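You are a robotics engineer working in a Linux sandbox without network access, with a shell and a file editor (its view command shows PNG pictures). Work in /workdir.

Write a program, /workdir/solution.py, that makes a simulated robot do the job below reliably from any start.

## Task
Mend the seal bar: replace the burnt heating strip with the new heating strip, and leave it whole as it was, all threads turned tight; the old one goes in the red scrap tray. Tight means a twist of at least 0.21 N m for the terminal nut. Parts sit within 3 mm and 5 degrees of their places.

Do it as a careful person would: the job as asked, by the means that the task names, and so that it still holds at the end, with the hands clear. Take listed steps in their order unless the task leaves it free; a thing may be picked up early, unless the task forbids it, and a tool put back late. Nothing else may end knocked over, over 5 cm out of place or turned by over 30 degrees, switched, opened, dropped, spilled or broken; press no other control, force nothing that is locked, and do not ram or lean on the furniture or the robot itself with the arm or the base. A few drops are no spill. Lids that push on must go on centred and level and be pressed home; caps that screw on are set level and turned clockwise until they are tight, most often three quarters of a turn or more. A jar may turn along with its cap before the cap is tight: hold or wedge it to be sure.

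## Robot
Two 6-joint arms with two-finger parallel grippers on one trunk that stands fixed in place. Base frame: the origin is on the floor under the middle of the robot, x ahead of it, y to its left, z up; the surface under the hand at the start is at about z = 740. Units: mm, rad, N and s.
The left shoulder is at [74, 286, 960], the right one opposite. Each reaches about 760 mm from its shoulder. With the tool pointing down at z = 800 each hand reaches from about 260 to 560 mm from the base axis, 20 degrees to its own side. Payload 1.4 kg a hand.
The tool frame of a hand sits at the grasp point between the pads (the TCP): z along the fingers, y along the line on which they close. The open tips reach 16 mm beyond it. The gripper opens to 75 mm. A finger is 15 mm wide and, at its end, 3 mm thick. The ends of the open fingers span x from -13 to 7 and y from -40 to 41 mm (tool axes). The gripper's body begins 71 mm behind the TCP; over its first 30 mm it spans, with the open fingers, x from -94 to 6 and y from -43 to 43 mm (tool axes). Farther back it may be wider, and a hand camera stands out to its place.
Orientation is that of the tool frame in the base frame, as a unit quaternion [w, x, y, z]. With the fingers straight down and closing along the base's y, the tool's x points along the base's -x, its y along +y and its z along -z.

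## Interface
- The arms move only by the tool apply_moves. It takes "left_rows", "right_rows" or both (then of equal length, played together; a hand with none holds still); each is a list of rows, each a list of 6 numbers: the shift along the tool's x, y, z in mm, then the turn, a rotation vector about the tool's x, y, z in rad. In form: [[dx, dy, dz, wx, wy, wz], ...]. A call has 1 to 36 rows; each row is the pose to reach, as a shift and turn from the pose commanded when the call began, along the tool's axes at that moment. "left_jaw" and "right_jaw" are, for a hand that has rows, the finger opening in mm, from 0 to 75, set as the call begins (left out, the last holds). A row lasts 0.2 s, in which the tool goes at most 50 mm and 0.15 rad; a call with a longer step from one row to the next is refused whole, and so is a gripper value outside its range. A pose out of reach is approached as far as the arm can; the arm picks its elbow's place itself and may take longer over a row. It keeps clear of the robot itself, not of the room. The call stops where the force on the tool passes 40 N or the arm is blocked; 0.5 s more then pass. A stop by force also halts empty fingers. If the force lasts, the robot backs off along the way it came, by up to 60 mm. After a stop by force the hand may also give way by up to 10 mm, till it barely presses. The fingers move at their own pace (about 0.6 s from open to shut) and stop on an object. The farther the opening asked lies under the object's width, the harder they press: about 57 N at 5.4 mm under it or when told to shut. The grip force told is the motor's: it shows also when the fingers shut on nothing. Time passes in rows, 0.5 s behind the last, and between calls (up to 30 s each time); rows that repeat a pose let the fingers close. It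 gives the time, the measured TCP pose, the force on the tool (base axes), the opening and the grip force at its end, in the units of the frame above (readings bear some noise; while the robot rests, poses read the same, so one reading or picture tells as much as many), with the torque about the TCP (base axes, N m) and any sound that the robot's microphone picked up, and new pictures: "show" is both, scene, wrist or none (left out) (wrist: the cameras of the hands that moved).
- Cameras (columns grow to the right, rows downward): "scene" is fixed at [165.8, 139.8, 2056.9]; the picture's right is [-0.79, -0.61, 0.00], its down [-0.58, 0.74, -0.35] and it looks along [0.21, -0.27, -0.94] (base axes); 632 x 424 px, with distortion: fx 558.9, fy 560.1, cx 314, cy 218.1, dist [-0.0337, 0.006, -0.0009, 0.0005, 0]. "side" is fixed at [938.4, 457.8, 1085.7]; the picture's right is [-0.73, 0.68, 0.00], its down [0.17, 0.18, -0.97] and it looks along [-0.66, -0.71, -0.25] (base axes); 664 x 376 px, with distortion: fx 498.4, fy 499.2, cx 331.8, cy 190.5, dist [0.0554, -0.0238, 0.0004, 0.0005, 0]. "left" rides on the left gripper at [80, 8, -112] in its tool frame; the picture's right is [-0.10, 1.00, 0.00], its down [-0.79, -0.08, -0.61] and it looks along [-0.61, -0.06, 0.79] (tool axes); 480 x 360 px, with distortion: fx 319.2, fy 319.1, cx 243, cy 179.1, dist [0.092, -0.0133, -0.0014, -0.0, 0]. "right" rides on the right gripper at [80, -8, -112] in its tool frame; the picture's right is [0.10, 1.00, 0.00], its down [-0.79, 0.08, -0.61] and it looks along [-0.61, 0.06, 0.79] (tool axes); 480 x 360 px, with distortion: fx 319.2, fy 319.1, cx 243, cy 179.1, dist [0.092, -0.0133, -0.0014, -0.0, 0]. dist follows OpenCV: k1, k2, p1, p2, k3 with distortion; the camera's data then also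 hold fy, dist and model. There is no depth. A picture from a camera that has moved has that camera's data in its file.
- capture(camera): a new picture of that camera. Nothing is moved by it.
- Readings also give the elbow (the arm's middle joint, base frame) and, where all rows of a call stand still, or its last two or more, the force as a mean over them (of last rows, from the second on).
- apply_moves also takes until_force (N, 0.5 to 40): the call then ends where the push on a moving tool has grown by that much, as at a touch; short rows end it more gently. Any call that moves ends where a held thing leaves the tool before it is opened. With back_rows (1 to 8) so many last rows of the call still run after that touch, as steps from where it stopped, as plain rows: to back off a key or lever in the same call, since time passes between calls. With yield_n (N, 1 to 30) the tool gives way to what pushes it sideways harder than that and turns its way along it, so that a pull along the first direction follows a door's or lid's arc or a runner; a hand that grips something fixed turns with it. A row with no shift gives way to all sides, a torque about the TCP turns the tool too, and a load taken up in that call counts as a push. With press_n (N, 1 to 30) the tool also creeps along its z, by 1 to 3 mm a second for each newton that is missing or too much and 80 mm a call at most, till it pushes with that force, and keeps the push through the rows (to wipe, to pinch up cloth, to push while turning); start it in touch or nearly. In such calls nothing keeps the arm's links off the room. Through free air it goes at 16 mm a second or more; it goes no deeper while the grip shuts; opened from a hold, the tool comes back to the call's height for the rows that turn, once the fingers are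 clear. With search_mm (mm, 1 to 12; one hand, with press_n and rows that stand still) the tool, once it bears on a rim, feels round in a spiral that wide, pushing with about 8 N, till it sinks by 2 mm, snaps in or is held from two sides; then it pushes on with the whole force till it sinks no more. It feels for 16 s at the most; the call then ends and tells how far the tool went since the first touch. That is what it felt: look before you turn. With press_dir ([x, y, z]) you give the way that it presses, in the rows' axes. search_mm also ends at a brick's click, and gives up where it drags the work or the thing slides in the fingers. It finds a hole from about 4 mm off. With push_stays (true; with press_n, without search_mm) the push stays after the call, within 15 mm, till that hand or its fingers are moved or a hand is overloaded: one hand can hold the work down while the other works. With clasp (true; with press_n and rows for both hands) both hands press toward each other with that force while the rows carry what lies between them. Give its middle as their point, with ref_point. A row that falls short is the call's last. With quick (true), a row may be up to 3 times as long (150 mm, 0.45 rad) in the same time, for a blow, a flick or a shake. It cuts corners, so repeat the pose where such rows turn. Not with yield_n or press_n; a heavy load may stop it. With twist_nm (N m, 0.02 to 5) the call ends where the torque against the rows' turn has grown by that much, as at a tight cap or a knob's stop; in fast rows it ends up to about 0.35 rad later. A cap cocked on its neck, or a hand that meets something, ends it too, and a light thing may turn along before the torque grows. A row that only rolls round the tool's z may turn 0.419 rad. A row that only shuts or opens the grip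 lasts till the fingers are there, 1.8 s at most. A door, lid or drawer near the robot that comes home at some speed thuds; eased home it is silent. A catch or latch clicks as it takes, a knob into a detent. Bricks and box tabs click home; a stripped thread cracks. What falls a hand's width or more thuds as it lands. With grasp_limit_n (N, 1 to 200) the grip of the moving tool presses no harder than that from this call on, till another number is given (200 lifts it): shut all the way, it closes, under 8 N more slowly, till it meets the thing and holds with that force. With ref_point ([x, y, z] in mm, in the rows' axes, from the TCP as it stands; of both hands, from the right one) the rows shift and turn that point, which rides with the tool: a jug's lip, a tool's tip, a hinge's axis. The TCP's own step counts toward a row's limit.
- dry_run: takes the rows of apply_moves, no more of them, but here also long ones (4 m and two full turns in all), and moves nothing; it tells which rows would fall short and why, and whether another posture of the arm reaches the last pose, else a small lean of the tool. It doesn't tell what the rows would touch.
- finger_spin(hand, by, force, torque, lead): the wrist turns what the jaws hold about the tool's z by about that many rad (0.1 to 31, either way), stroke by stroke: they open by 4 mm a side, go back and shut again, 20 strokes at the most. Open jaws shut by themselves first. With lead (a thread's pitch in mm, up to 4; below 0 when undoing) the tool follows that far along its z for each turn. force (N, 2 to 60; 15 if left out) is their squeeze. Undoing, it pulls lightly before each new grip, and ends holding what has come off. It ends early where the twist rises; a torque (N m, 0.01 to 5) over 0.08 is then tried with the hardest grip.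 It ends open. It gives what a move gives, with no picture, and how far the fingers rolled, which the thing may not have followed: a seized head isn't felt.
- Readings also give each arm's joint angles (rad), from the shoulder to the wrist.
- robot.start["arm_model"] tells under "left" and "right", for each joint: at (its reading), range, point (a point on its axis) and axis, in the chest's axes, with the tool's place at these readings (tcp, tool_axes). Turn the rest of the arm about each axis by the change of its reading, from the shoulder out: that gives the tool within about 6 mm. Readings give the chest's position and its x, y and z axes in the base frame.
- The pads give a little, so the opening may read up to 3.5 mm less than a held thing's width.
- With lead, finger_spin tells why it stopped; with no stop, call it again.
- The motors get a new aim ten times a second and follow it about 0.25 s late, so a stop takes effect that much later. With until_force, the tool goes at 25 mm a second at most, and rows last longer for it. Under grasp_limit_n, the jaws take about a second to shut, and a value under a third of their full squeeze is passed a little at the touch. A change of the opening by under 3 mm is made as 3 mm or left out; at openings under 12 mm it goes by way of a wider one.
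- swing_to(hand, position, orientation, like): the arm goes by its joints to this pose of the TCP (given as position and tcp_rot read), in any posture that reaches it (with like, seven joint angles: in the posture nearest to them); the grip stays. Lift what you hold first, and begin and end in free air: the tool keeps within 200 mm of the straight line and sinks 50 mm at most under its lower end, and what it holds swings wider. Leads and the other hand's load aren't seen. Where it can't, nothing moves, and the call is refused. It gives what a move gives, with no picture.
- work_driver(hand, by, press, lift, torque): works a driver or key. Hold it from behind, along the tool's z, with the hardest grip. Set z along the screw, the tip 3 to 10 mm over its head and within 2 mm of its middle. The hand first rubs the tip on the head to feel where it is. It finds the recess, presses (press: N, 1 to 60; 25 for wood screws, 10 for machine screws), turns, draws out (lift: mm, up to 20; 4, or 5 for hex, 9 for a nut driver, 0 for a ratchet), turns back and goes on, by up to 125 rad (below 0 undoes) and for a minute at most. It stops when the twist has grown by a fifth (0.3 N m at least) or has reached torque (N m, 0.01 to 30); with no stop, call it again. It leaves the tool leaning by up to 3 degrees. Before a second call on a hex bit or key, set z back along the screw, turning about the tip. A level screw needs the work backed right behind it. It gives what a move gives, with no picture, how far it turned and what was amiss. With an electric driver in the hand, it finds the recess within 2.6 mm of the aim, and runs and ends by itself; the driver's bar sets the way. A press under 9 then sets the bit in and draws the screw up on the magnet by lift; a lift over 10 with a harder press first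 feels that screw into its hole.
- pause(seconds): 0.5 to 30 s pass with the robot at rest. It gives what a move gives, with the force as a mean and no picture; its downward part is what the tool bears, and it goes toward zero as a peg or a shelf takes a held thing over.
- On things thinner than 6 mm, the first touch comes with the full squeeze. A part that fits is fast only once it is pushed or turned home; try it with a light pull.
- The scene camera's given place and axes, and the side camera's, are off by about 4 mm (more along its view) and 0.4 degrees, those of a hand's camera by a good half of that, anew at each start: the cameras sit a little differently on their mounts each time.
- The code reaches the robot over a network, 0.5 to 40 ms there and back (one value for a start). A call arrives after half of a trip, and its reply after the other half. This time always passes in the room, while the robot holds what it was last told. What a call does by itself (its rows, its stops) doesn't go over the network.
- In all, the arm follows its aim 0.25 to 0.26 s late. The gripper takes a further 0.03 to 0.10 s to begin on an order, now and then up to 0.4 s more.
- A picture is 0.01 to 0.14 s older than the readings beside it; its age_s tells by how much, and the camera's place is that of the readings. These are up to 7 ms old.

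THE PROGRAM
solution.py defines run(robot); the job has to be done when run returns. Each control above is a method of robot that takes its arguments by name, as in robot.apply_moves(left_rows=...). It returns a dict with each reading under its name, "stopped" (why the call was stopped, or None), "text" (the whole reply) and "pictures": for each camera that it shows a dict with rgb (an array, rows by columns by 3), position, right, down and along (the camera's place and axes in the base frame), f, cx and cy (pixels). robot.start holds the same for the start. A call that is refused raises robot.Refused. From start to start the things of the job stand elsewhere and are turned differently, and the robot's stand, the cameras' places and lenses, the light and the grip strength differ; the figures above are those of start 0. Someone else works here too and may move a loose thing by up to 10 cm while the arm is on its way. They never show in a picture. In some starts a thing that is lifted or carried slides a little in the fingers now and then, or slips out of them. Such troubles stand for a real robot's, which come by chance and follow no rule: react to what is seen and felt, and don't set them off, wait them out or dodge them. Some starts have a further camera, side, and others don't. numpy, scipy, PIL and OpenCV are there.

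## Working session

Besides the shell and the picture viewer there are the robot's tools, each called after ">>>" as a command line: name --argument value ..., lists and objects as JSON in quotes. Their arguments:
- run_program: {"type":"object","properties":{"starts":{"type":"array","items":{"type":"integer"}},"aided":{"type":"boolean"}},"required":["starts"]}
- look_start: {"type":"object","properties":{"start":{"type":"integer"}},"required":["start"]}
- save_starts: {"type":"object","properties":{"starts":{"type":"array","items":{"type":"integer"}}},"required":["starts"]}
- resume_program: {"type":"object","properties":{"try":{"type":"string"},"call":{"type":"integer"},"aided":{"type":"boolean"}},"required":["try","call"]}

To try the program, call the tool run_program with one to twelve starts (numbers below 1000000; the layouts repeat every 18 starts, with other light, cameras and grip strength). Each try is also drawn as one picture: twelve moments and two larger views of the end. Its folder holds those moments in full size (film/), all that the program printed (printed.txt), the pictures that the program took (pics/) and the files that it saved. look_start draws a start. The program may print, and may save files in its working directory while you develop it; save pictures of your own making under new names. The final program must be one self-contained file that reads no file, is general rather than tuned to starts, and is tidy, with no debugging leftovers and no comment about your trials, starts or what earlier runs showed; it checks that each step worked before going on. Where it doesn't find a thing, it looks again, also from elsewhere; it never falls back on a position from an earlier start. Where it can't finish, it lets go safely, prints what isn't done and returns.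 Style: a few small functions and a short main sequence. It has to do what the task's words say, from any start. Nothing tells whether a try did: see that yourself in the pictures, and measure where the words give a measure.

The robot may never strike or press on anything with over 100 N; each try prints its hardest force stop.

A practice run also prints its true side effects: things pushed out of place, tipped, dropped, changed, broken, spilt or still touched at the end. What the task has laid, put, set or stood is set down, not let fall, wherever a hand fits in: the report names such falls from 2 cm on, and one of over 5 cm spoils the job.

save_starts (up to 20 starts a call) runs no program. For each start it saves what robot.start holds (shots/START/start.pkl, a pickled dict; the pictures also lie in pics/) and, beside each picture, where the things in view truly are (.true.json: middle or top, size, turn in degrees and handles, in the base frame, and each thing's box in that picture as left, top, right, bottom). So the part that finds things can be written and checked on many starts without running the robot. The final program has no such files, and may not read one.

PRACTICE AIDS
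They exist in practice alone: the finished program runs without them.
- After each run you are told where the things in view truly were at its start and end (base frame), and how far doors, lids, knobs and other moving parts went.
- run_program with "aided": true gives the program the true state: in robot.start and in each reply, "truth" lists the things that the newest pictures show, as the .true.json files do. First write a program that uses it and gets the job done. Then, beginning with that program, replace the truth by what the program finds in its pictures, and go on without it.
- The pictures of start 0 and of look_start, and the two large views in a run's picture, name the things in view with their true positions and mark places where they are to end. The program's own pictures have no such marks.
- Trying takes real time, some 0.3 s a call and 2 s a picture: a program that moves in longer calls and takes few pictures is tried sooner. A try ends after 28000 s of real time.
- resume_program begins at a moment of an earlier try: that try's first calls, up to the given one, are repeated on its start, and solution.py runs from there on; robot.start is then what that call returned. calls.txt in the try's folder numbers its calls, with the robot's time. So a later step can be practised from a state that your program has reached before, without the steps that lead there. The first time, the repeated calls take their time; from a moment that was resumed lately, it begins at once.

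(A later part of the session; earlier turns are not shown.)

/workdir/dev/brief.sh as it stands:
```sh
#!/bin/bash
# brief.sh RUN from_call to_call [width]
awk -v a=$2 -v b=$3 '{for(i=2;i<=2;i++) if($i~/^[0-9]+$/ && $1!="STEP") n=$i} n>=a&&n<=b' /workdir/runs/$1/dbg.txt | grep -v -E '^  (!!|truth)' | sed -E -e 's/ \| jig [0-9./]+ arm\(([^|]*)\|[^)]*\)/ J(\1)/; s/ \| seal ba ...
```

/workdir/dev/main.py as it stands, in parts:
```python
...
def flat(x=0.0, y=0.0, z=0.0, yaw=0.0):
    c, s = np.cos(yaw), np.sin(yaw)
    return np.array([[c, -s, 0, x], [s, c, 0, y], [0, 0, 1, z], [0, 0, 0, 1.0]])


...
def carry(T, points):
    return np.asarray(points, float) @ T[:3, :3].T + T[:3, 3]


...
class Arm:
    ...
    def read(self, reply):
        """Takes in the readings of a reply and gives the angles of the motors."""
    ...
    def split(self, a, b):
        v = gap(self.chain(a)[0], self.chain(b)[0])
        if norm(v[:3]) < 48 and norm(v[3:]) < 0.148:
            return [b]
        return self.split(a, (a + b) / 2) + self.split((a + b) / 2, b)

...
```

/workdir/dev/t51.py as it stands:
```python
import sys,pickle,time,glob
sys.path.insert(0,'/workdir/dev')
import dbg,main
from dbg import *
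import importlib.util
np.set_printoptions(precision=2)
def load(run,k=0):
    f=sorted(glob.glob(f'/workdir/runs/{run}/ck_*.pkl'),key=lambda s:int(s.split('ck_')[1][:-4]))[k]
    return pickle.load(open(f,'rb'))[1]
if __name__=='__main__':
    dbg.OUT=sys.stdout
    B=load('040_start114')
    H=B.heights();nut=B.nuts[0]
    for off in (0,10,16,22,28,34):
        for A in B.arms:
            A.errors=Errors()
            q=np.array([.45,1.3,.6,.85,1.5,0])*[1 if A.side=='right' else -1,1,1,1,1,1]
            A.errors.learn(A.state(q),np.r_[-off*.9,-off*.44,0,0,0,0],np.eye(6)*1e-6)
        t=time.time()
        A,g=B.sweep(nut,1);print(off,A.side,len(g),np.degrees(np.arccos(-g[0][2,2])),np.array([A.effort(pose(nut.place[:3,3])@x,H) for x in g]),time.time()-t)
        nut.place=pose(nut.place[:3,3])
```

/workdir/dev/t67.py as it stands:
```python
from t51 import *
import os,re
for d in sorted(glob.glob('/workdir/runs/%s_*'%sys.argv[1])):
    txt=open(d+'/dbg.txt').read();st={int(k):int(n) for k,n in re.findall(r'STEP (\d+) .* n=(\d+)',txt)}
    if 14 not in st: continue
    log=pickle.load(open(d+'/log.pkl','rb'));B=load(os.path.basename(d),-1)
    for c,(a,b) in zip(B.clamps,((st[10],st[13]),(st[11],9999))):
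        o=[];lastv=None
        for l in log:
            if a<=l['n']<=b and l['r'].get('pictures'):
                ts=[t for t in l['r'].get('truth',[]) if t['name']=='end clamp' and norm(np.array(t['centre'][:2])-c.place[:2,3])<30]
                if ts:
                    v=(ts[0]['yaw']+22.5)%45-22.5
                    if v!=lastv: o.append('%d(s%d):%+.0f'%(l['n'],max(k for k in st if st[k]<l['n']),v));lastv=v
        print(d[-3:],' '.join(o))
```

>>> run_program --starts '[1201,2302,3403,4504,5605,6706,7807,8908,9009,10110,11211,12312]' --aided true

```text
start 1201: the program ran to its end; ended at 1181 s after 445 calls; force stops 0; side effects: none; picture: runs/047_start1201/film.png
truly, at the start (base frame, mm): new heating strip middle [494.0, -194.0, 756.0], turned -137.0 degrees; non-stick cover middle [439.0, -135.0, 775.0], turned -135.0 degrees; end clamp middle [546.0, -29.0, 787.0], turned -135.0 degrees; end clamp middle [333.0, -242.0, 787.0], turned 45.0 degrees; terminal nut middle [551.0, -23.0, 802.0], turned -135.0 degrees; terminal nut middle [327.0, -247.0, 802.0], turned -135.0 degrees; burnt heating strip middle [439.0, -135.0, 778.0], turned -135.0 degrees; scrap top [316.0, -110.0, 744.0], turned -131.0 degrees; red scrap tray middle [316.0, -110.0, 752.0], turned -131.0 degrees; seal bar middle [439.0, -135.0, 775.0], turned -135.0 degrees; strip rest middle [511.0, -213.0, 747.0], turned -137.0 degrees; leaflet middle [601.0, -418.0, 873.0], turned -125.0 degrees; figure eight type block middle [128.0, -479.0, 761.0], turned -135.0 degrees; figure seven type block middle [175.0, -525.0, 761.0], turned -135.0 degrees; type tray middle [87.0, -473.0, 746.0], turned -135.0 degrees; slash type block middle [46.0, -467.0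, 761.0], turned -135.0 degrees
truly, at the end (base frame, mm): new heating strip middle [439.0, -135.0, 778.0], turned -135.0 degrees; non-stick cover middle [439.0, -136.0, 775.0], turned -135.0 degrees; end clamp middle [546.0, -28.0, 787.0], turned -135.0 degrees; end clamp middle [332.0, -242.0, 787.0], turned 45.0 degrees; terminal nut middle [551.0, -23.0, 802.0], turned 113.0 degrees; terminal nut middle [327.0, -247.0, 802.0], turned 145.0 degrees; burnt heating strip middle [317.0, -110.0, 746.0], turned -131.0 degrees; scrap top [316.0, -110.0, 744.0], turned -131.0 degrees; figure two type block middle [93.0, -514.0, 761.0], turned -135.0 degrees; slash type block middle [46.0, -467.0, 761.0], turned -135.0 degrees; figure eight type block middle [128.0, -479.0, 761.0], turned -135.0 degrees; figure four type block middle [139.0, -561.0, 761.0], turned -135.0 degrees; type tray middle [87.0, -473.0, 746.0], turned -135.0 degrees; figure seven type block middle [175.0, -525.0, 761.0], turned -135.0 degrees; frame nut middle [-84.0, -460.0, 748.0], turned 45.0 degrees; type holder middle [-98.0, -658.0, 761.0], turned -135.0 degrees

start 2302: the program ran to its end; ended at 1197 s after 443 calls; force stops 0; side effects: none; picture: runs/047_start2302/film.png
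truly, at the start (base frame, mm): new heating strip middle [479.0, -227.0, 756.0], turned -141.0 degrees; non-stick cover middle [368.0, -206.0, 775.0], turned -135.0 degrees; end clamp middle [475.0, -99.0, 787.0], turned -135.0 degrees; end clamp middle [262.0, -312.0, 787.0], turned 45.0 degrees; terminal nut middle [480.0, -94.0, 802.0], turned -135.0 degrees; terminal nut middle [257.0, -318.0, 802.0], turned -135.0 degrees; scrap top [359.0, -60.0, 744.0], turned -137.0 degrees; seal bar middle [368.0, -206.0, 775.0], turned -135.0 degrees; strip rest middle [495.0, -247.0, 747.0], turned -141.0 degrees; leaflet middle [519.0, -480.0, 873.0], turned -136.0 degrees; red scrap tray middle [359.0, -60.0, 752.0], turned -137.0 degrees; figure eight type block middle [57.0, -549.0, 761.0], turned -135.0 degrees; figure six type block middle [10.0, -503.0, 761.0], turned -135.0 degrees; figure seven type block middle [104.0, -596.0, 761.0], turned -135.0 degrees
truly, at the end (base frame, mm): new heating strip middle [368.0, -206.0, 778.0], turned -135.0 degrees; non-stick cover middle [369.0, -206.0, 775.0], turned -135.0 degrees; end clamp middle [475.0, -99.0, 787.0], turned -137.0 degrees; end clamp middle [261.0, -312.0, 787.0], turned 43.0 degrees; terminal nut middle [481.0, -94.0, 802.0], turned 141.0 degrees; terminal nut middle [256.0, -317.0, 802.0], turned -161.0 degrees; burnt heating strip middle [361.0, -61.0, 746.0], turned -137.0 degrees; scrap top [359.0, -60.0, 744.0], turned -137.0 degrees; figure eight type block middle [57.0, -549.0, 761.0], turned -135.0 degrees; figure six type block middle [10.0, -503.0, 761.0], turned -135.0 degrees; figure seven type block middle [104.0, -596.0, 761.0], turned -135.0 degrees; figure two type block middle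 [22.0, -585.0, 761.0], turned -135.0 degrees; slash type block middle [-25.0, -538.0, 761.0], turned -135.0 degrees; type tray middle [16.0, -544.0, 746.0], turned -135.0 degrees; figure four type block middle [68.0, -631.0, 761.0], turned -135.0 degrees; slash type block middle [-72.0, -491.0, 761.0], turned -135.0 degrees

start 3403: the program ran to its end; ended at 1273 s after 498 calls; force stops 0; side effects: none; picture: runs/047_start3403/film.png
truly, at the start (base frame, mm): new heating strip middle [451.0, -179.0, 756.0], turned -130.0 degrees; non-stick cover middle [439.0, -64.0, 775.0], turned -135.0 degrees; end clamp middle [546.0, 42.0, 787.0], turned -135.0 degrees; end clamp middle [333.0, -171.0, 787.0], turned 45.0 degrees; terminal nut middle [551.0, 47.0, 802.0], turned -135.0 degrees; terminal nut middle [327.0, -176.0, 802.0], turned -135.0 degrees; scrap top [342.0, 28.0, 744.0], turned -135.0 degrees; red scrap tray middle [342.0, 28.0, 752.0], turned -135.0 degrees; seal bar middle [439.0, -64.0, 775.0], turned -135.0 degrees; strip rest middle [470.0, -195.0, 747.0], turned -130.0 degrees; figure eight type block middle [128.0, -408.0, 761.0], turned -135.0 degrees; figure seven type block middle [175.0, -455.0, 761.0], turned -135.0 degrees; type tray middle [87.0, -402.0, 746.0], turned -135.0 degrees; leaflet middle [641.0, -307.0, 873.0], turned -131.0 degrees; figure four type block middle [139.0, -490.0, 761.0], turned -135.0 degrees
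truly, at the end (base frame, mm): new heating strip middle [440.0, -65.0, 778.0], turned -135.0 degrees; non-stick cover middle [440.0, -65.0, 775.0], turned -135.0 degrees; end clamp middle [547.0, 41.0, 787.0], turned -135.0 degrees; end clamp middle [332.0, -172.0, 787.0], turned 44.0 degrees; terminal nut middle [551.0, 47.0, 802.0], turned 138.0 degrees; terminal nut middle [327.0, -176.0, 802.0], turned 148.0 degrees; burnt heating strip middle [344.0, 27.0, 746.0], turned -136.0 degrees; scrap top [340.0, 29.0, 744.0], turned -136.0 degrees; figure four type block middle [139.0, -490.0, 761.0], turned -135.0 degrees; figure seven type block middle [175.0, -455.0, 761.0], turned -135.0 degrees; figure eight type block middle [128.0, -408.0, 761.0], turned -135.0 degrees; type tray middle [87.0, -402.0, 746.0], turned -135.0 degrees; type holder middle [-98.0, -588.0, 761.0], turned -135.0 degrees; clamp frame middle [4.0, -690.0, 750.0], turned -135.0 degrees; leaflet middle [145.0, -831.0, 873.0], turned -135.0 degrees; red scrap tray middle [340.0, 29.0, 752.0], turned -136.0 degrees
the clamp has turned under the nut

start 4504: the program ran to its end; ended at 1265 s after 469 calls; force stops 0; side effects: none; picture: runs/047_start4504/film.png
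truly, at the start (base frame, mm): new heating strip middle [443.0, -176.0, 756.0], turned -134.0 degrees; non-stick cover middle [368.0, -135.0, 775.0], turned -135.0 degrees; end clamp middle [475.0, -29.0, 787.0], turned -135.0 degrees; end clamp middle [262.0, -242.0, 787.0], turned 45.0 degrees; terminal nut middle [480.0, -23.0, 802.0], turned -135.0 degrees; terminal nut middle [257.0, -247.0, 802.0], turned -135.0 degrees; scrap top [215.0, -108.0, 744.0], turned -142.0 degrees; seal bar middle [368.0, -135.0, 775.0], turned -135.0 degrees; strip rest middle [461.0, -194.0, 747.0], turned -134.0 degrees; red scrap tray middle [215.0, -108.0, 752.0], turned -142.0 degrees; leaflet middle [606.0, -345.0, 873.0], turned -132.0 degrees; figure seven type block middle [104.0, -525.0, 761.0], turned -135.0 degrees; figure eight type block middle [57.0, -479.0, 761.0], turned -135.0 degrees; type tray middle [16.0, -473.0, 746.0], turned -135.0 degrees; figure four type block middle [68.0, -561.0, 761.0], turned -135.0 degrees
truly, at the end (base frame, mm): new heating strip middle [368.0, -136.0, 778.0], turned -135.0 degrees; non-stick cover middle [368.0, -136.0, 775.0], turned -135.0 degrees; end clamp middle [475.0, -29.0, 787.0], turned -135.0 degrees; end clamp middle [261.0, -243.0, 787.0], turned 45.0 degrees; terminal nut middle [480.0, -24.0, 802.0], turned 144.0 degrees; terminal nut middle [256.0, -247.0, 802.0], turned 174.0 degrees; burnt heating strip middle [214.0, -105.0, 746.0], turned -142.0 degrees; scrap top [213.0, -105.0, 744.0], turned -142.0 degrees; figure eight type block middle [57.0, -479.0, 761.0], turned -135.0 degrees; figure seven type block middle [104.0, -525.0, 761.0], turned -135.0 degrees; figure two type block middle [22.0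, -514.0, 761.0], turned -135.0 degrees; figure four type block middle [68.0, -561.0, 761.0], turned -135.0 degrees; type tray middle [16.0, -473.0, 746.0], turned -135.0 degrees; frame nut middle [-155.0, -460.0, 748.0], turned 45.0 degrees; type holder middle [-169.0, -658.0, 761.0], turned -135.0 degrees; clamp frame middle [-67.0, -761.0, 750.0], turned -135.0 degrees
stopped in row 5 (right hand): the held thing left the tool; the commanded pose is now the measured one
the scrap tray is not seen at its place
the terminal nut is not seen at its place

start 5605: the program ran to its end; ended at 1186 s after 441 calls; force stops 0; side effects: none; picture: runs/047_start5605/film.png
truly, at the start (base frame, mm): new heating strip middle [416.0, -196.0, 756.0], turned -134.0 degrees; non-stick cover middle [368.0, -135.0, 775.0], turned -135.0 degrees; end clamp middle [475.0, -29.0, 787.0], turned -135.0 degrees; end clamp middle [262.0, -242.0, 787.0], turned 45.0 degrees; terminal nut middle [480.0, -23.0, 802.0], turned -135.0 degrees; terminal nut middle [257.0, -247.0, 802.0], turned -135.0 degrees; scrap top [362.0, 19.0, 744.0], turned -142.0 degrees; seal bar middle [368.0, -135.0, 775.0], turned -135.0 degrees; strip rest middle [434.0, -214.0, 747.0], turned -134.0 degrees; red scrap tray middle [362.0, 19.0, 752.0], turned -142.0 degrees; leaflet middle [622.0, -306.0, 873.0], turned -130.0 degrees; figure seven type block middle [104.0, -525.0, 761.0], turned -135.0 degrees
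truly, at the end (base frame, mm): new heating strip middle [369.0, -136.0, 778.0], turned -135.0 degrees; non-stick cover middle [368.0, -137.0, 775.0], turned -135.0 degrees; end clamp middle [476.0, -29.0, 787.0], turned -135.0 degrees; end clamp middle [262.0, -242.0, 787.0], turned 44.0 degrees; terminal nut middle [481.0, -24.0, 802.0], turned 172.0 degrees; terminal nut middle [257.0, -246.0, 802.0], turned -176.0 degrees; burnt heating strip middle [365.0, 17.0, 746.0], turned -142.0 degrees; scrap top [363.0, 18.0, 744.0], turned -142.0 degrees; figure eight type block middle [57.0, -479.0, 761.0], turned -135.0 degrees; figure seven type block middle [104.0, -525.0, 761.0], turned -135.0 degrees; figure two type block middle [22.0, -514.0, 761.0], turned -135.0 degrees; figure four type block middle [68.0, -561.0, 761.0], turned -135.0 degrees; type tray middle [16.0, -473.0, 746.0], turned -135.0 degrees; type holder middle [-169.0, -658.0, 761.0], turned -135.0 degrees; red scrap tray middle [363.0, 18.0, 752.0], turned -142.0 degrees; clamp frame middle [-67.0, -761.0, 750.0], turned -135.0 degrees

start 6706: the program ran to its end; ended at 1219 s after 449 calls; force stops 0; side effects: none; picture: runs/047_start6706/film.png
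truly, at the start (base frame, mm): new heating strip middle [484.0, 61.0, 756.0], turned -90.0 degrees; non-stick cover middle [406.0, -35.0, 775.0], turned -90.0 degrees; end clamp middle [406.0, 115.0, 787.0], turned -90.0 degrees; end clamp middle [406.0, -185.0, 787.0], turned 90.0 degrees; terminal nut middle [406.0, 123.0, 802.0], turned -90.0 degrees; terminal nut middle [406.0, -193.0, 802.0], turned -90.0 degrees; scrap top [296.0, -76.0, 744.0], turned -90.0 degrees; dash type block middle [297.0, -498.0, 761.0], turned -90.0 degrees; figure six type block middle [363.0, -498.0, 761.0], turned -90.0 degrees; slash type block middle [297.0, -548.0, 761.0], turned -90.0 degrees; slash type block middle [363.0, -548.0, 761.0], turned -90.0 degrees; figure eight type block middle [429.0, -498.0, 761.0], turned -90.0 degrees; type tray middle [396.0, -523.0, 746.0], turned -90.0 degrees; figure two type block middle [429.0, -548.0, 761.0], turned -90.0 degrees; frame nut middle [266.0, -635.0, 748.0], turned 90.0 degrees; figure seven type block middle [495.0, -498.0, 761.0], turned -90.0 degrees
truly, at the end (base frame, mm): new heating strip middle [406.0, -35.0, 778.0], turned -90.0 degrees; non-stick cover middle [406.0, -35.0, 775.0], turned -90.0 degrees; end clamp middle [406.0, 116.0, 787.0], turned -89.0 degrees; end clamp middle [406.0, -186.0, 787.0], turned 89.0 degrees; terminal nut middle [406.0, 123.0, 802.0], turned -147.0 degrees; terminal nut middle [406.0, -193.0, 802.0], turned -158.0 degrees; burnt heating strip middle [295.0, -76.0, 746.0], turned -90.0 degrees; scrap top [294.0, -76.0, 744.0], turned -90.0 degrees; dash type block middle [297.0, -498.0, 761.0], turned -90.0 degrees; slash type block middle [297.0, -548.0, 761.0], turned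 -90.0 degrees; frame nut middle [266.0, -635.0, 748.0], turned 90.0 degrees; figure six type block middle [363.0, -498.0, 761.0], turned -90.0 degrees; slash type block middle [363.0, -548.0, 761.0], turned -90.0 degrees; type tray middle [396.0, -523.0, 746.0], turned -90.0 degrees; figure eight type block middle [429.0, -498.0, 761.0], turned -90.0 degrees; figure two type block middle [429.0, -548.0, 761.0], turned -90.0 degrees

start 7807: the program ran to its end; ended at 1281 s after 491 calls; force stops 0; side effects: none; picture: runs/047_start7807/film.png
truly, at the start (base frame, mm): new heating strip middle [494.0, -194.0, 756.0], turned -137.0 degrees; non-stick cover middle [439.0, -135.0, 775.0], turned -135.0 degrees; end clamp middle [546.0, -29.0, 787.0], turned -135.0 degrees; end clamp middle [333.0, -242.0, 787.0], turned 45.0 degrees; terminal nut middle [551.0, -23.0, 802.0], turned -135.0 degrees; terminal nut middle [327.0, -247.0, 802.0], turned -135.0 degrees; burnt heating strip middle [439.0, -135.0, 778.0], turned -135.0 degrees; scrap top [316.0, -110.0, 744.0], turned -131.0 degrees; red scrap tray middle [316.0, -110.0, 752.0], turned -131.0 degrees; seal bar middle [439.0, -135.0, 775.0], turned -135.0 degrees; strip rest middle [511.0, -213.0, 747.0], turned -137.0 degrees; leaflet middle [601.0, -418.0, 873.0], turned -125.0 degrees; figure seven type block middle [175.0, -525.0, 761.0], turned -135.0 degrees; type tray middle [87.0, -473.0, 746.0], turned -135.0 degrees
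truly, at the end (base frame, mm): new heating strip middle [439.0, -135.0, 778.0], turned -135.0 degrees; non-stick cover middle [440.0, -135.0, 775.0], turned -135.0 degrees; end clamp middle [546.0, -28.0, 787.0], turned -135.0 degrees; end clamp middle [332.0, -242.0, 787.0], turned 45.0 degrees; terminal nut middle [551.0, -24.0, 802.0], turned 126.0 degrees; terminal nut middle [327.0, -246.0, 802.0], turned 176.0 degrees; burnt heating strip middle [318.0, -108.0, 746.0], turned -131.0 degrees; scrap top [318.0, -112.0, 744.0], turned -130.0 degrees; figure two type block middle [93.0, -514.0, 761.0], turned -135.0 degrees; figure eight type block middle [128.0, -479.0, 761.0], turned -135.0 degrees; figure four type block middle [139.0, -561.0, 761.0], turned -135.0 degrees; figure seven type block middle [175.0, -525.0, 761.0], turned -135.0 degrees; type tray middle [87.0, -473.0, 746.0], turned -135.0 degrees; type holder middle [-98.0, -658.0, 761.0], turned -135.0 degrees; clamp frame middle [4.0, -761.0, 750.0], turned -135.0 degrees; leaflet middle [145.0, -901.0, 873.0], turned -135.0 degrees
the end clamp is not seen at its place

start 8908: the program ran to its end; ended at 1207 s after 451 calls; force stops 0; side effects: none; picture: runs/047_start8908/film.png
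truly, at the start (base frame, mm): new heating strip middle [479.0, -227.0, 756.0], turned -141.0 degrees; non-stick cover middle [368.0, -206.0, 775.0], turned -135.0 degrees; end clamp middle [475.0, -99.0, 787.0], turned -135.0 degrees; end clamp middle [262.0, -312.0, 787.0], turned 45.0 degrees; terminal nut middle [480.0, -94.0, 802.0], turned -135.0 degrees; terminal nut middle [257.0, -317.0, 802.0], turned -135.0 degrees; burnt heating strip middle [368.0, -206.0, 778.0], turned -135.0 degrees; scrap top [359.0, -60.0, 744.0], turned -137.0 degrees; red scrap tray middle [359.0, -60.0, 752.0], turned -137.0 degrees; seal bar middle [368.0, -206.0, 775.0], turned -135.0 degrees; strip rest middle [495.0, -247.0, 747.0], turned -141.0 degrees; leaflet middle [519.0, -480.0, 873.0], turned -136.0 degrees; figure six type block middle [11.0, -503.0, 761.0], turned -135.0 degrees; figure eight type block middle [57.0, -549.0, 761.0], turned -135.0 degrees; figure seven type block middle [104.0, -596.0, 761.0], turned -135.0 degrees; type tray middle [16.0, -544.0, 746.0], turned -135.0 degrees
truly, at the end (base frame, mm): new heating strip middle [369.0, -206.0, 778.0], turned -135.0 degrees; non-stick cover middle [368.0, -207.0, 775.0], turned -135.0 degrees; end clamp middle [475.0, -99.0, 787.0], turned -136.0 degrees; end clamp middle [261.0, -313.0, 787.0], turned 45.0 degrees; terminal nut middle [480.0, -94.0, 802.0], turned -173.0 degrees; terminal nut middle [256.0, -317.0, 802.0], turned 156.0 degrees; burnt heating strip middle [361.0, -58.0, 746.0], turned -137.0 degrees; scrap top [356.0, -57.0, 744.0], turned -136.0 degrees; figure eight type block middle [57.0, -549.0, 761.0], turned -135.0 degrees; figure six type block middle [11.0, -503.0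, 761.0], turned -135.0 degrees; figure seven type block middle [104.0, -596.0, 761.0], turned -135.0 degrees; figure two type block middle [22.0, -585.0, 761.0], turned -135.0 degrees; slash type block middle [-25.0, -538.0, 761.0], turned -135.0 degrees; type tray middle [16.0, -544.0, 746.0], turned -135.0 degrees; figure four type block middle [69.0, -631.0, 761.0], turned -135.0 degrees; frame nut middle [-155.0, -531.0, 748.0], turned 45.0 degrees
the terminal nut is not seen at its place

start 9009: the program ran to its end; ended at 1435 s after 563 calls; force stops 0; side effects: none; picture: runs/047_start9009/film.png
truly, at the start (base frame, mm): new heating strip middle [503.0, -249.0, 756.0], turned -136.0 degrees; non-stick cover middle [368.0, -206.0, 775.0], turned -135.0 degrees; end clamp middle [475.0, -99.0, 787.0], turned -135.0 degrees; end clamp middle [262.0, -312.0, 787.0], turned 45.0 degrees; terminal nut middle [480.0, -94.0, 802.0], turned -135.0 degrees; terminal nut middle [257.0, -317.0, 802.0], turned -135.0 degrees; scrap top [343.0, -47.0, 744.0], turned -142.0 degrees; seal bar middle [368.0, -206.0, 775.0], turned -135.0 degrees; red scrap tray middle [343.0, -47.0, 752.0], turned -142.0 degrees; strip rest middle [520.0, -267.0, 747.0], turned -136.0 degrees; figure six type block middle [11.0, -503.0, 761.0], turned -135.0 degrees; figure eight type block middle [57.0, -549.0, 761.0], turned -135.0 degrees; figure seven type block middle [104.0, -596.0, 761.0], turned -135.0 degrees; leaflet middle [673.0, -358.0, 873.0], turned -136.0 degrees; type tray middle [16.0, -544.0, 746.0], turned -135.0 degrees; slash type block middle [-25.0, -538.0, 761.0], turned -135.0 degrees
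truly, at the end (base frame, mm): new heating strip middle [369.0, -206.0, 778.0], turned -135.0 degrees; non-stick cover middle [369.0, -206.0, 775.0], turned -135.0 degrees; end clamp middle [475.0, -101.0, 787.0], turned -135.0 degrees; end clamp middle [261.0, -313.0, 787.0], turned 46.0 degrees; terminal nut middle [480.0, -95.0, 802.0], turned -143.0 degrees; terminal nut middle [256.0, -318.0, 802.0], turned 164.0 degrees; burnt heating strip middle [342.0, -49.0, 746.0], turned -143.0 degrees; scrap top [344.0, -48.0, 744.0], turned -143.0 degrees; figure eight type block middle [57.0, -549.0, 761.0], turned -135.0 degrees; figure six type block middle [11.0, -503.0, 761.0], turned -135.0 degrees; figure two type block middle [22.0, -585.0, 761.0], turned -135.0 degrees; slash type block middle [-25.0, -538.0, 761.0], turned -135.0 degrees; figure seven type block middle [104.0, -596.0, 761.0], turned -135.0 degrees; type tray middle [16.0, -544.0, 746.0], turned -135.0 degrees; figure four type block middle [69.0, -631.0, 761.0], turned -135.0 degrees; slash type block middle [-71.0, -491.0, 761.0], turned -135.0 degrees
the end clamp is not seen at its place
stopped in row 7 (right hand): the held thing left the tool; the commanded pose is now the measured one
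the clamp has turned under the nut
the clamp has turned under the nut

start 10110: the program ran to its end; ended at 1267 s after 468 calls; force stops 0; side effects: none; picture: runs/047_start10110/film.png
truly, at the start (base frame, mm): new heating strip middle [603.0, 47.0, 756.0], turned -78.0 degrees; non-stick cover middle [506.0, -35.0, 775.0], turned -90.0 degrees; end clamp middle [506.0, 116.0, 787.0], turned -90.0 degrees; end clamp middle [506.0, -185.0, 787.0], turned 90.0 degrees; terminal nut middle [506.0, 123.0, 802.0], turned -90.0 degrees; terminal nut middle [506.0, -193.0, 802.0], turned -90.0 degrees; scrap top [370.0, -81.0, 744.0], turned -90.0 degrees; dash type block middle [397.0, -498.0, 761.0], turned -90.0 degrees; slash type block middle [397.0, -548.0, 761.0], turned -90.0 degrees; figure six type block middle [463.0, -498.0, 761.0], turned -90.0 degrees; slash type block middle [463.0, -548.0, 761.0], turned -90.0 degrees; frame nut middle [366.0, -635.0, 748.0], turned 90.0 degrees; type tray middle [496.0, -523.0, 746.0], turned -90.0 degrees; figure eight type block middle [529.0, -498.0, 761.0], turned -90.0 degrees; figure two type block middle [529.0, -548.0, 761.0], turned -90.0 degrees; figure seven type block middle [595.0, -498.0, 761.0], turned -90.0 degrees
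truly, at the end (base frame, mm): new heating strip middle [505.0, -35.0, 778.0], turned -90.0 degrees; non-stick cover middle [504.0, -36.0, 775.0], turned -90.0 degrees; end clamp middle [506.0, 116.0, 787.0], turned -91.0 degrees; end clamp middle [505.0, -186.0, 787.0], turned 90.0 degrees; terminal nut middle [506.0, 123.0, 802.0], turned -155.0 degrees; terminal nut middle [506.0, -193.0, 802.0], turned 66.0 degrees; burnt heating strip middle [369.0, -83.0, 746.0], turned -91.0 degrees; scrap top [370.0, -81.0, 744.0], turned -90.0 degrees; dash type block middle [397.0, -498.0, 761.0], turned -90.0 degrees; slash type block middle [397.0, -548.0, 761.0], turned -90.0 degrees; frame nut middle [366.0, -635.0, 748.0], turned 90.0 degrees

start 11211: the program ran to its end; ended at 1289 s after 493 calls; force stops 0; side effects: none; picture: runs/047_start11211/film.png
truly, at the start (base frame, mm): new heating strip middle [596.0, -240.0, 756.0], turned -127.0 degrees; non-stick cover middle [474.0, -171.0, 775.0], turned -135.0 degrees; end clamp middle [581.0, -64.0, 787.0], turned -135.0 degrees; end clamp middle [368.0, -277.0, 787.0], turned 45.0 degrees; terminal nut middle [586.0, -59.0, 802.0], turned -135.0 degrees; terminal nut middle [363.0, -282.0, 802.0], turned -135.0 degrees; burnt heating strip middle [474.0, -171.0, 778.0], turned -135.0 degrees; scrap top [456.0, -1.0, 744.0], turned -130.0 degrees; red scrap tray middle [456.0, -1.0, 752.0], turned -130.0 degrees; seal bar middle [474.0, -171.0, 775.0], turned -135.0 degrees; figure six type block middle [117.0, -467.0, 761.0], turned -135.0 degrees; figure eight type block middle [163.0, -514.0, 761.0], turned -135.0 degrees; strip rest middle [616.0, -255.0, 747.0], turned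 -127.0 degrees; figure seven type block middle [210.0, -561.0, 761.0], turned -135.0 degrees; type tray middle [122.0, -508.0, 746.0], turned -135.0 degrees; slash type block middle [81.0, -503.0, 761.0], turned -135.0 degrees
truly, at the end (base frame, mm): new heating strip middle [475.0, -170.0, 778.0], turned -135.0 degrees; non-stick cover middle [475.0, -171.0, 775.0], turned -135.0 degrees; end clamp middle [582.0, -63.0, 787.0], turned -136.0 degrees; end clamp middle [368.0, -276.0, 787.0], turned 45.0 degrees; terminal nut middle [586.0, -58.0, 802.0], turned 35.0 degrees; terminal nut middle [363.0, -281.0, 802.0], turned 172.0 degrees; burnt heating strip middle [457.0, -2.0, 746.0], turned -130.0 degrees; scrap top [458.0, -2.0, 744.0], turned -130.0 degrees; slash type block middle [81.0, -503.0, 761.0], turned -135.0 degrees; figure six type block middle [117.0, -467.0, 761.0], turned -135.0 degrees; figure two type block middle [128.0, -549.0, 761.0], turned -135.0 degrees; figure eight type block middle [163.0, -514.0, 761.0], turned -135.0 degrees; type tray middle [122.0, -508.0, 746.0], turned -135.0 degrees; figure four type block middle [175.0, -596.0, 761.0], turned -135.0 degrees; figure seven type block middle [210.0, -561.0, 761.0], turned -135.0 degrees; frame nut middle [-49.0, -496.0, 748.0], turned 45.0 degrees

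start 12312: the program ran to its end; ended at 1203 s after 445 calls; force stops 0; side effects: none; picture: runs/047_start12312/film.png
truly, at the start (base frame, mm): new heating strip middle [526.0, -239.0, 756.0], turned -132.0 degrees; non-stick cover middle [439.0, -206.0, 775.0], turned -135.0 degrees; end clamp middle [546.0, -99.0, 787.0], turned -135.0 degrees; end clamp middle [333.0, -312.0, 787.0], turned 45.0 degrees; terminal nut middle [551.0, -94.0, 802.0], turned -135.0 degrees; terminal nut middle [327.0, -318.0, 802.0], turned -135.0 degrees; scrap top [377.0, -72.0, 744.0], turned -139.0 degrees; seal bar middle [439.0, -206.0, 775.0], turned -135.0 degrees; red scrap tray middle [377.0, -72.0, 752.0], turned -139.0 degrees; strip rest middle [544.0, -256.0, 747.0], turned -132.0 degrees; figure six type block middle [81.0, -503.0, 761.0], turned -135.0 degrees; dash type block middle [35.0, -456.0, 761.0], turned -135.0 degrees; leaflet middle [582.0, -495.0, 873.0], turned -142.0 degrees; figure eight type block middle [128.0, -549.0, 761.0], turned -135.0 degrees; figure seven type block middle [175.0, -596.0, 761.0], turned -135.0 degrees; type tray middle [87.0, -544.0, 746.0], turned -135.0 degrees
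truly, at the end (base frame, mm): new heating strip middle [440.0, -206.0, 778.0], turned -135.0 degrees; non-stick cover middle [441.0, -206.0, 775.0], turned -135.0 degrees; end clamp middle [546.0, -99.0, 787.0], turned -136.0 degrees; end clamp middle [333.0, -312.0, 787.0], turned 46.0 degrees; terminal nut middle [552.0, -94.0, 802.0], turned 174.0 degrees; terminal nut middle [327.0, -317.0, 802.0], turned 136.0 degrees; burnt heating strip middle [378.0, -71.0, 746.0], turned -139.0 degrees; scrap top [377.0, -72.0, 744.0], turned -139.0 degrees; figure six type block middle [81.0, -503.0, 761.0], turned -135.0 degrees; dash type block middle [35.0, -456.0, 761.0], turned -135.0 degrees; slash type block middle [46.0, -538.0, 761.0], turned -135.0 degrees; figure eight type block middle [128.0, -549.0, 761.0], turned -135.0 degrees; slash type block middle [-1.0, -491.0, 761.0], turned -135.0 degrees; figure two type block middle [93.0, -585.0, 761.0], turned -135.0 degrees; type tray middle [87.0, -544.0, 746.0], turned -135.0 degrees; figure seven type block middle [175.0, -596.0, 761.0], turned -135.0 degrees
```

```bash
cd /workdir; for d in runs/047_*; do awk -v d=${d#runs/} '/^STEP/{k=$2} /MISHAP/{print d,k,$0}' $d/dbg.txt | cut -c1-150 | head -6; done; cat > dev/t70.py <<'E'
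from t51 import *
for d in sorted(sum((glob.glob('/workdir/runs/%s_*'%a) for a in sys.argv[1:]),[])):
    log=pickle.load(open(d+'/log.pkl','rb'));seen={}
    for l in log:
        for t in l['r'].get('truth',[]) if l['r'].get('pictures') else []:
            if 'centre' not in t: continue
            if t['name']=='seal bar': bar=flat(*t['centre'],np.radians(t['yaw']))
            if t['name'] in ('new heating strip','non-stick cover','end clamp','terminal nut') and 'bar' in dir():
                p=carry(inv(bar),t['centre']);seen[t['name'][-5:],int(np.sign(round(p[0]/100)))]=t
    o=[]
    for (n,e),t in sorted(seen.items()):
        p=carry(inv(bar),t['centre'])-{'clamp':(e*150.5,0,12),'l nut':(e*158,0,27),'strip':(0,0,3),'cover':(0,0,0)}[n]
        if norm(p)<15: o.append('%s %4.1f %4.1f %2.0f%s'%(n[-3:],*p,'!' if norm(p)>2.2 else ' '))
    print('%-14s'%d[14:],'|'.join(o))
E
cd dev; python3 t70.py 044 047
```

```text
047_start3403 14   MISHAP 447 the clamp has turned under the nut tighten<persist
047_start4504 3   MISHAP 139 stopped in row 5 (right hand): the held thing left the tool; the commanded pose is now the measured one move<rise<take
047_start4504 6   MISHAP 203 the scrap tray is not seen at its place pin<look<put
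047_start4504 13   MISHAP 391 the terminal nut is not seen at its place pin<look<approach
047_start7807 9   MISHAP 266 the end clamp is not seen at its place pin<look<approach
047_start7807 9   MISHAP 276 neither arm can move the end clamp plan<cost<refit<persist
047_start8908 13   MISHAP 372 the terminal nut is not seen at its place pin<look<approach
047_start9009 9   MISHAP 259 the end clamp is not seen at its place pin<look<approach
047_start9009 11   MISHAP 323 stopped in row 7 (right hand): the held thing left the tool; the commanded pose is now the measured one move<rise<take
047_start9009 14   MISHAP 473 the clamp has turned under the nut tighten<persist
047_start9009 14   MISHAP 518 the clamp has turned under the nut tighten<persist
044_start140   amp  1.3 -0.7  0 |amp  0.1 -0.7  0 |ver  0.7 -0.7  0 |nut -0.4  0.0  0 |nut -0.3 -0.7  0 |rip  0.0 -1.4  0 
044_start141   amp -0.1  0.7  0 |amp  0.8 -0.0  0 |ver  2.1  0.7  0!|nut  0.3  0.7  0 |nut  0.4 -0.0  0 |rip  0.7  0.7  0 
044_start142   amp  0.6  1.4  0 |amp  0.1  0.7  0 |ver  0.0  1.4  0 |ver  0.0 -0.0  0 |nut  0.3  0.7  0 |nut -0.3 -0.7  0 |rip  0.0  1.4  0 
044_start143   amp -0.8  0.0  0 |amp  0.1 -0.7  0 |ver -0.7 -0.7  0 |ver -1.4 -0.0  0 |nut -0.4  0.0  0 |nut -0.3 -0.7  0 |rip -0.7 -0.7  0 
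044_start144   amp -0.8  1.4  0 |amp  0.1  0.7  0 |ver  0.7 -0.7  0 |nut -1.1  0.7  0 |nut -0.3 -0.7  0 |rip -0.7 -0.7  0 
044_start145   amp -0.8  0.0  0 |amp  0.8 -0.0  0 |ver -0.7 -0.7  0 |ver  1.4  0.0  0 |nut -0.4  0.0  0 |nut  0.4 -0.0  0 |rip  0.0  0.0  0 
044_start147   amp -0.8  1.4  0 |ver  0.7  2.1  0!|ver  0.7  0.7  0 |rip -0.7  0.7  0 
044_start149   amp -0.5  1.0  0 |amp  0.5 -1.0  0 |ver  0.0  0.0  0 |ver  1.0  0.0  0 |nut -0.0  0.0  0 |nut  0.0 -1.0  0 |rip  0.0  0.0  0 
044_start150   amp  0.6  0.0  0 |amp -0.6 -0.0  0 |ver  0.0 -0.0  0 |nut -0.4  0.0  0 |nut -0.3 -0.7  0 |rip -0.7 -0.7  0 
044_start154   amp -0.5  0.0  0 |amp  1.5 -1.0  0 |ver  1.0  0.0  0 |nut  0.0  0.0  0 |nut  0.0  0.0  0 |rip  1.0 -1.0  0 
044_start156   amp -0.5  0.0  0 |amp  0.5  0.0  0 |ver  2.0 -1.0  0!|nut  0.0  0.0  0 |nut  0.0  0.0  0 |rip  0.0 -1.0  0 
044_start157   amp -0.8  0.0  0 |amp  0.1 -0.7  0 |ver  0.7  0.7  0 |ver  0.0  0.0  0 |nut -0.4  0.0  0 |nut -0.3 -0.7  0 |rip -0.7  0.7  0 
047_start10110 amp -0.5  0.0  0 |amp  0.5 -1.0  0 |ver  0.0  0.0  0 |ver  1.0 -2.0  0!|nut  0.0  0.0  0 |nut  0.0  0.0  0 |rip  0.0 -1.0  0 
047_start11211 amp -0.8  0.0  0 |amp  0.1 -0.7  0 |ver  0.7  0.7  0 |nut  0.3 -0.7  0 |nut -0.3 -0.7  0 |rip  0.0 -0.0  0 
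047_start1201  amp -0.8  0.0  0 |amp  0.8 -0.0  0 |ver  0.7  0.7  0 |nut -0.4  0.0  0 |nut  0.4 -0.0  0 |rip  0.0  0.0  0 
047_start12312 amp -0.1  0.7  0 |amp  0.1  0.7  0 |ver -0.7  2.1  0!|ver  0.7  0.7  0 |nut -0.4  1.4  0 |nut  0.4 -0.0  0 |rip  0.0  1.4  0 
047_start2302  amp -0.8  0.0  0 |amp  0.1 -0.7  0 |ver -0.7  0.7  0 |ver  0.0 -0.0  0 |nut -1.1  0.7  0 |nut -0.3 -0.7  0 |rip  0.0 -0.0  0 
047_start3403  amp -0.8  1.4  0 |amp  0.8 -0.0  0 |ver -0.7 -0.7  0 |ver -0.7  0.7  0 |nut -0.4  0.0  0 |nut -0.3 -0.7  0 |rip -0.7  0.7  0 
047_start4504  amp -0.8  0.0  0 |amp  0.8  0.0  0 |ver  0.0  0.0  0 |ver -0.7 -0.7  0 |nut -0.4  0.0  0 |nut -0.3 -0.7  0 |rip  0.0  0.0  0 
047_start5605  amp -0.1  0.7  0 |amp  0.8 -0.0  0 |ver  2.1  0.7  0!|nut  0.3  0.7  0 |nut -0.3 -0.7  0 |rip  0.7  0.7  0 
047_start6706  amp -0.5  0.0  0 |amp  0.5  0.0  0 |ver  0.0  0.0  0 |nut  0.0  0.0  0 |nut  0.0  0.0  0 |rip  0.0  0.0  0 
047_start7807  amp -0.8  0.0  0 |amp  0.8 -0.0  0 |ver -0.7  0.7  0 |ver  0.0  0.0  0 |nut  0.3  0.7  0 |nut -0.3 -0.7  0 |rip  0.0  0.0  0 
047_start8908  amp -0.8  0.0  0 |amp  0.8 -0.0  0 |ver  0.7  0.7  0 |ver  0.0 -0.0  0 |nut -0.4  0.0  0 |nut -0.3 -0.7  0 |rip -0.7  0.7  0 
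047_start9009  amp  0.6  1.4  0 |amp  0.8 -0.0  0 |ver -0.7  0.7  0 |nut  0.3  0.7  0 |nut  0.4 -0.0  0 |rip -0.7  0.7  0 
```

```bash
cd /workdir/dev; cat > t71.py <<'E'
from t51 import *
import re
for d in sorted(sum((glob.glob('/workdir/runs/%s_*'%a) for a in sys.argv[1:]),[])):
    txt=open(d+'/dbg.txt').read();st={int(k):int(n) for k,n in re.findall(r'STEP (\d+) .* n=(\d+)',txt)}
    log=pickle.load(open(d+'/log.pkl','rb'));o=[];lastv=None
    for l in log:
        ts={t['name']:t for t in l['r'].get('truth',[]) if 'centre' in t} if l['r'].get('pictures') else {}
        if 'seal bar' in ts and 'non-stick cover' in ts and l['n']>st[8]:
            t=ts['seal bar'];p=carry(inv(flat(*t['centre'],np.radians(t['yaw']))),ts['non-stick cover']['centre'])
            v='%.1f,%.1f'%tuple(p[:2].round(1)+0)
            if abs(p[2])<1 and v!=lastv: o.append('%d(s%d):%s'%(l['n'],max(k for k in st if st[k]<l['n']),v));lastv=v
    blk=txt.split('STEP 8')[1].split('STEP 9')[0];ats=re.findall(r'    at \[([^\]]*)\]',blk)[3:]
    print(d[23:],' '.join(o),'   SEEN',' '.join(','.join(a.split()[:2]) for a in ats))
E
python3 t71.py 044 047
```

```text
140 259(s8):0.0,0.0 343(s11):0.0,1.4 346(s11):-0.7,0.7 393(s12):0.0,0.0 406(s12):0.7,0.7 418(s12):0.7,-0.7 440(s12):1.4,-1.4 456(s12):0.7,-0.7 496(s12):0.0,-1.4 515(s13):0.7,-0.7    SEEN 2.8,-1.1 2.,-1.2 1.4,-1.2 0.7,-1.3 0.6,-1.4
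141 260(s8):2.1,0.7 329(s11):1.4,1.4 391(s12):2.1,0.7    SEEN 2.9,-1.3 2.2,-1.5 -0.5,-1.2 -1.3,-1.
142 245(s8):-3.5,2.1 256(s8):-1.4,1.4 275(s8):-2.1,0.7 283(s8):0.0,1.4    SEEN 3.9,-1.6 2.2,-1.7 1.9,-1.7 1.8,-1.7 2.9,-1.7 -0.4,6.5 -0.3,0.1 2.6,-2.1 2.7,-1.3 1.4,-1.3 0.1,-1.4 0.4,-1.4
143 243(s8):-6.4,0.7 246(s8):-0.7,0.7 450(s14):-1.4,0.0    SEEN 7.5,-0.8 0.7,-1.1 1.,-1.3
144 257(s8):1.4,-1.4 282(s9):1.4,0.0 331(s11):2.1,-0.7 398(s13):0.7,-0.7    SEEN 1.7,-0.4 -1.9,-0.2 -1.8,0.3 -1.1,1.4 -0.6,1.2
145 272(s8):2.1,0.7 303(s9):1.4,0.0 307(s9):1.4,-1.4 399(s11):2.1,-0.7 452(s12):1.4,-1.4 471(s13):1.4,0.0    SEEN 2.1,-1.2 2.,-1.2 1.3,-1.1 -0.8,-1.5 -0.9,-0.4
147 250(s8):0.7,2.1    SEEN 3.3,-1.2 -0.3,-1.3 -0.2,-1.3
149 260(s8):1.0,2.0 309(s10):1.0,1.0 382(s12):0.0,0.0 408(s13):1.0,0.0    SEEN 2.4,-0.6 0.7,-1.3 1.4,-1.1
150 295(s8):-0.7,0.7 318(s9):0.0,1.4 456(s12):1.4,0.0 471(s12):0.7,0.7 481(s12):0.0,-1.4 518(s13):0.0,0.0    SEEN 2.2,-1.3 1.1,-1.6 0.5,-1.6 0.7,-1.2
154 302(s8):1.0,1.0 385(s11):1.0,0.0    SEEN 0.5,1.4 2.2,1.1
156 257(s8):-3.0,0.0 263(s8):0.0,1.0 294(s9):0.0,0.0 342(s11):1.0,1.0 345(s11):1.0,0.0 396(s12):2.0,1.0 527(s14):2.0,0.0 555(s14):2.0,-1.0    SEEN 2.9,-1.2 -0.3,-1.3 -0.,-1.3
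157 254(s8):1.4,1.4 347(s11):0.0,1.4 402(s12):0.7,0.7    SEEN 1.9,-0.3 0.2,-1.2 -0.2,-1.2
10110 259(s8):1.0,1.0 283(s9):0.0,1.0 332(s11):0.0,0.0 344(s12):1.0,-1.0 466(s14):1.0,-2.0    SEEN 0.,-0.7 0.6,-0.5
11211 252(s8):-1.4,0.0 260(s8):0.0,1.4 443(s13):0.7,0.7    SEEN 1.9,-1.1 1.6,-1.2 0.3,-1.3 0.5,-1.4
1201 256(s8):0.7,0.7 321(s11):0.0,1.4 377(s12):1.4,1.4 393(s13):0.7,0.7    SEEN 1.,-1.3 0.9,-1.4 -0.2,-1.4 -0.3,-1.2
12312 246(s8):-2.1,0.7 256(s8):0.0,1.4 376(s12):-0.7,2.1 393(s13):0.0,1.4 396(s13):-0.7,0.7 444(s14):-0.7,2.1    SEEN 2.3,-1.2 1.3,-1.4 1.2,-1.4 0.6,-1.4 0.9,-1.5
2302 244(s8):-0.7,0.7 249(s8):0.0,1.4 319(s11):0.7,-0.7 372(s12):0.0,0.0 389(s13):-0.7,-0.7 392(s13):0.0,0.0 441(s14):-0.7,0.7    SEEN 1.6,-1. 1.1,-1. 0.6,-1.3 0.7,-1.2
3403 253(s8):-3.5,0.7 259(s8):0.0,1.4 328(s11):0.7,0.7 379(s12):0.0,1.4 397(s13):-0.7,0.7 447(s14):0.0,1.4 461(s14):-0.7,0.7    SEEN 3.6,-0.9 0.1,-1.2 0.2,-1.4
4504 259(s8):-2.1,0.7 265(s8):0.7,0.7 386(s12):0.0,0.0 416(s13):0.7,0.7 468(s14):0.0,0.0    SEEN 3.,-1.3 0.2,-0.9 0.3,-1.1
5605 244(s8):-2.1,0.7 254(s8):1.4,1.4 316(s11):2.1,2.1 368(s12):1.4,1.4 439(s14):2.1,0.7    SEEN 2.4,-1.1 2.4,-1.1 2.,-1.4 -0.7,-1.3 -0.9,-1.3
6706 254(s8):0.0,0.0 379(s12):1.0,1.0 399(s13):0.0,0.0    SEEN 0.2,0.4 1.3,0.1
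7807 248(s8):-0.7,0.7 259(s8):0.0,0.0 416(s12):-0.7,0.7 434(s13):0.0,0.0 437(s13):-0.7,0.7    SEEN 2.2,-1.2 1.1,-1. 0.9,-1.3 0.8,-1.3 0.7,-1.6
8908 246(s8):-5.7,1.4 249(s8):-1.4,1.4 251(s8):2.1,2.1 256(s8):0.0,1.4 276(s9):0.7,0.7 297(s10):0.0,1.4 318(s11):0.7,2.1 367(s12):0.0,1.4 400(s13):0.7,0.7    SEEN 5.5,-1.4 2.1,-1. -1.4,-1.5 0.4,-0.9 -0.,-1.
9009 246(s8):-2.1,0.7 249(s8):0.0,1.4 405(s12):-0.7,0.7 473(s14):-1.4,1.4 497(s14):-0.7,2.1 534(s14):-0.7,0.7    SEEN 1.9,-0.7 0.5,-0.9 0.4,-1.4
```

```bash
cd /workdir; dev/brief.sh 047_start4504 190 222 200; echo; grep -h "scrap tra" runs/04[47]_*/dbg.txt | grep look | sed 's/.*scrap tra/tray/; s/| load.*//' | tr '\n' ';'; echo; cd dev; python3 t67.py 047 | grep -E "^(009|403)"
```

```text
 look 191 J(-0.1 -0.3 -0.6)| cover 0.77 -0.8 0.3 0.0 0.1°
STEP 6 scrap the burnt strip n=191 t=0
 plan 1.0s cost 1.1 right lean 0 grip [98.8 0. 10.2] to [ 212.9 -105.7 745. ] 38
 look 194 J(-0.3 0.9 -0.5)| burnt str 0.78 0.0 -0.2 0.0 0.2°
 look 196 J(0.7 -1.2 -0.3)| burnt str 0.80 0.1 0.5 0.0 -0.1°
 move 197 r (0.5 0.7 -1.3|0.1 0.1 0.2) F [2.9 2.9 0.2] M -0.01 jaw 30.0
 move 198 r F [-0.9 -1.4 0.2] M 0.06 jaw 12.9
 move 199 r (1.2 1.3 -1.3|0.1 -0.4 -0) F [-0.9 -0.2 -1.9] M 0.02 jaw 12.9
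 look 200 J(0.7 -1.1 -0.6)| load 0.86(-0.4 0.0 0.1|0.0 -0.1 0) at [ 2. 0.9 87.5]
 MISHAP 203 the scrap tray is not seen at its place pin<look<put
 look 203 J(-0.4 -0.6 0.6)
 search scrap tray 0.56 [ 212.9 -105.7 740. ] 37.8 | 0.53 [242.1 -83. 740. ] 37.9 | 0.53 [269.1 -62.1 740. ] 37.8 | 0.50 [ 193.3 -121. 740. ] 37.9
 look 209 J(-0.4 -0.0 0.2)| scrap tra 0.73 0.5 0.5 0.0 -0.4° | load 0.87(-0.4 0.1 0.1|-0.0 -0.1 0.2)
 move 211 r (0.5 -0.2 10.8|0.0 -0.2 -0.1) F [-1.3 -1.2 6.9] M -0.05 jaw 12.9
 look 214 J(0.6 -0.6 -0.1)| burnt str 0.67 -1.4 1.9 0.0 0.1°
 search scrap tray 0.56 [ 210.7 -102.9 740. ] 38.3 | 0.53 [239.3 -80.3 740. ] 38.3 | 0.53 [263.3 -61.3 740. ] 38.3 | 0.49 [ 188.8 -120.2 740. ] 38.4
STEP 7 fit the new strip n=217 t=0
 plan 0.1s cost 0.8 right lean 0 grip [-135.2 0. 9.7] to [ 366.1 -134.1 776. ] 45
 plan 0.3s cost 0.8 right lean 0 grip [-135.2 0. 9.7] to [ 366.1 -134.1 776. ] 45
 look 220 J(0.9 0.0 0.3)| new strip 0.89 0.9 -0.5 0.0 -0.1°
 look 222 J(0.3 0.0 -0.4)| new strip 0.85 -0.6 0.1 0.0 0.1°

tray 0.73 0.8 -1.0 0.0 -0.2° ;tray 0.60 0.6 -0.4 0.0 -0.3° ;tray 0.66 0.3 -0.4 0.0 -0.1° ;tray 0.76 2.2 -1.9 0.0 0.1° ;tray 0.65 -0.0 0.4 0.0 0.0° ;tray 0.68 0.7 -0.8 0.0 -0.3° ;tray 0.59 2.2 -1.1 -0.0 -0.2° ;tray 0.56 2.3 1.1 0.0 -0.1° ;tray 0.56 1.7 -1.4 0.0 0.2° ;tray 0.75 1.5 0.0 -0.0 -0.1° ;tray 0.68 2.7 -3.3 0.0 -0.4° ;tray 0.79 1.8 -1.6 0.0 -0.1° ;tray 0.75 2.9 -1.4 0.0 -0.2° ;tray 0.61 0.5 -0.4 0.0 -0.2° ;tray 0.77 0.5 -0.5 0.0 -0.1° ;tray 0.68 -0.5 -1.1 0.0 -0.0° ;tray 0.64 1.0 -1.0 -0.0 -0.2° ;tray 0.63 0.2 0.3 0.0 -0.0° ;trayy is not seen at its place pin<look<put;tray 0.73 0.5 0.5 0.0 -0.4° ;tray 0.76 0.8 -1.1 0.0 -0.0° ;tray 0.80 1.3 -0.0 0.0 0.1° ;tray 0.79 0.5 -0.5 0.0 -0.2° ;tray 0.70 2.3 -2.4 0.0 0.2° ;tray 0.75 1.0 -1.3 0.0 -0.2° ;
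403 284(s9):+0
403 309(s10):-1 379(s12):-4 397(s13):-3 447(s14):-4 470(s14):-1
009 294(s9):+0
009 315(s10):+0 405(s12):-19 423(s13):-18 497(s14):+3 543(s14):+1
```

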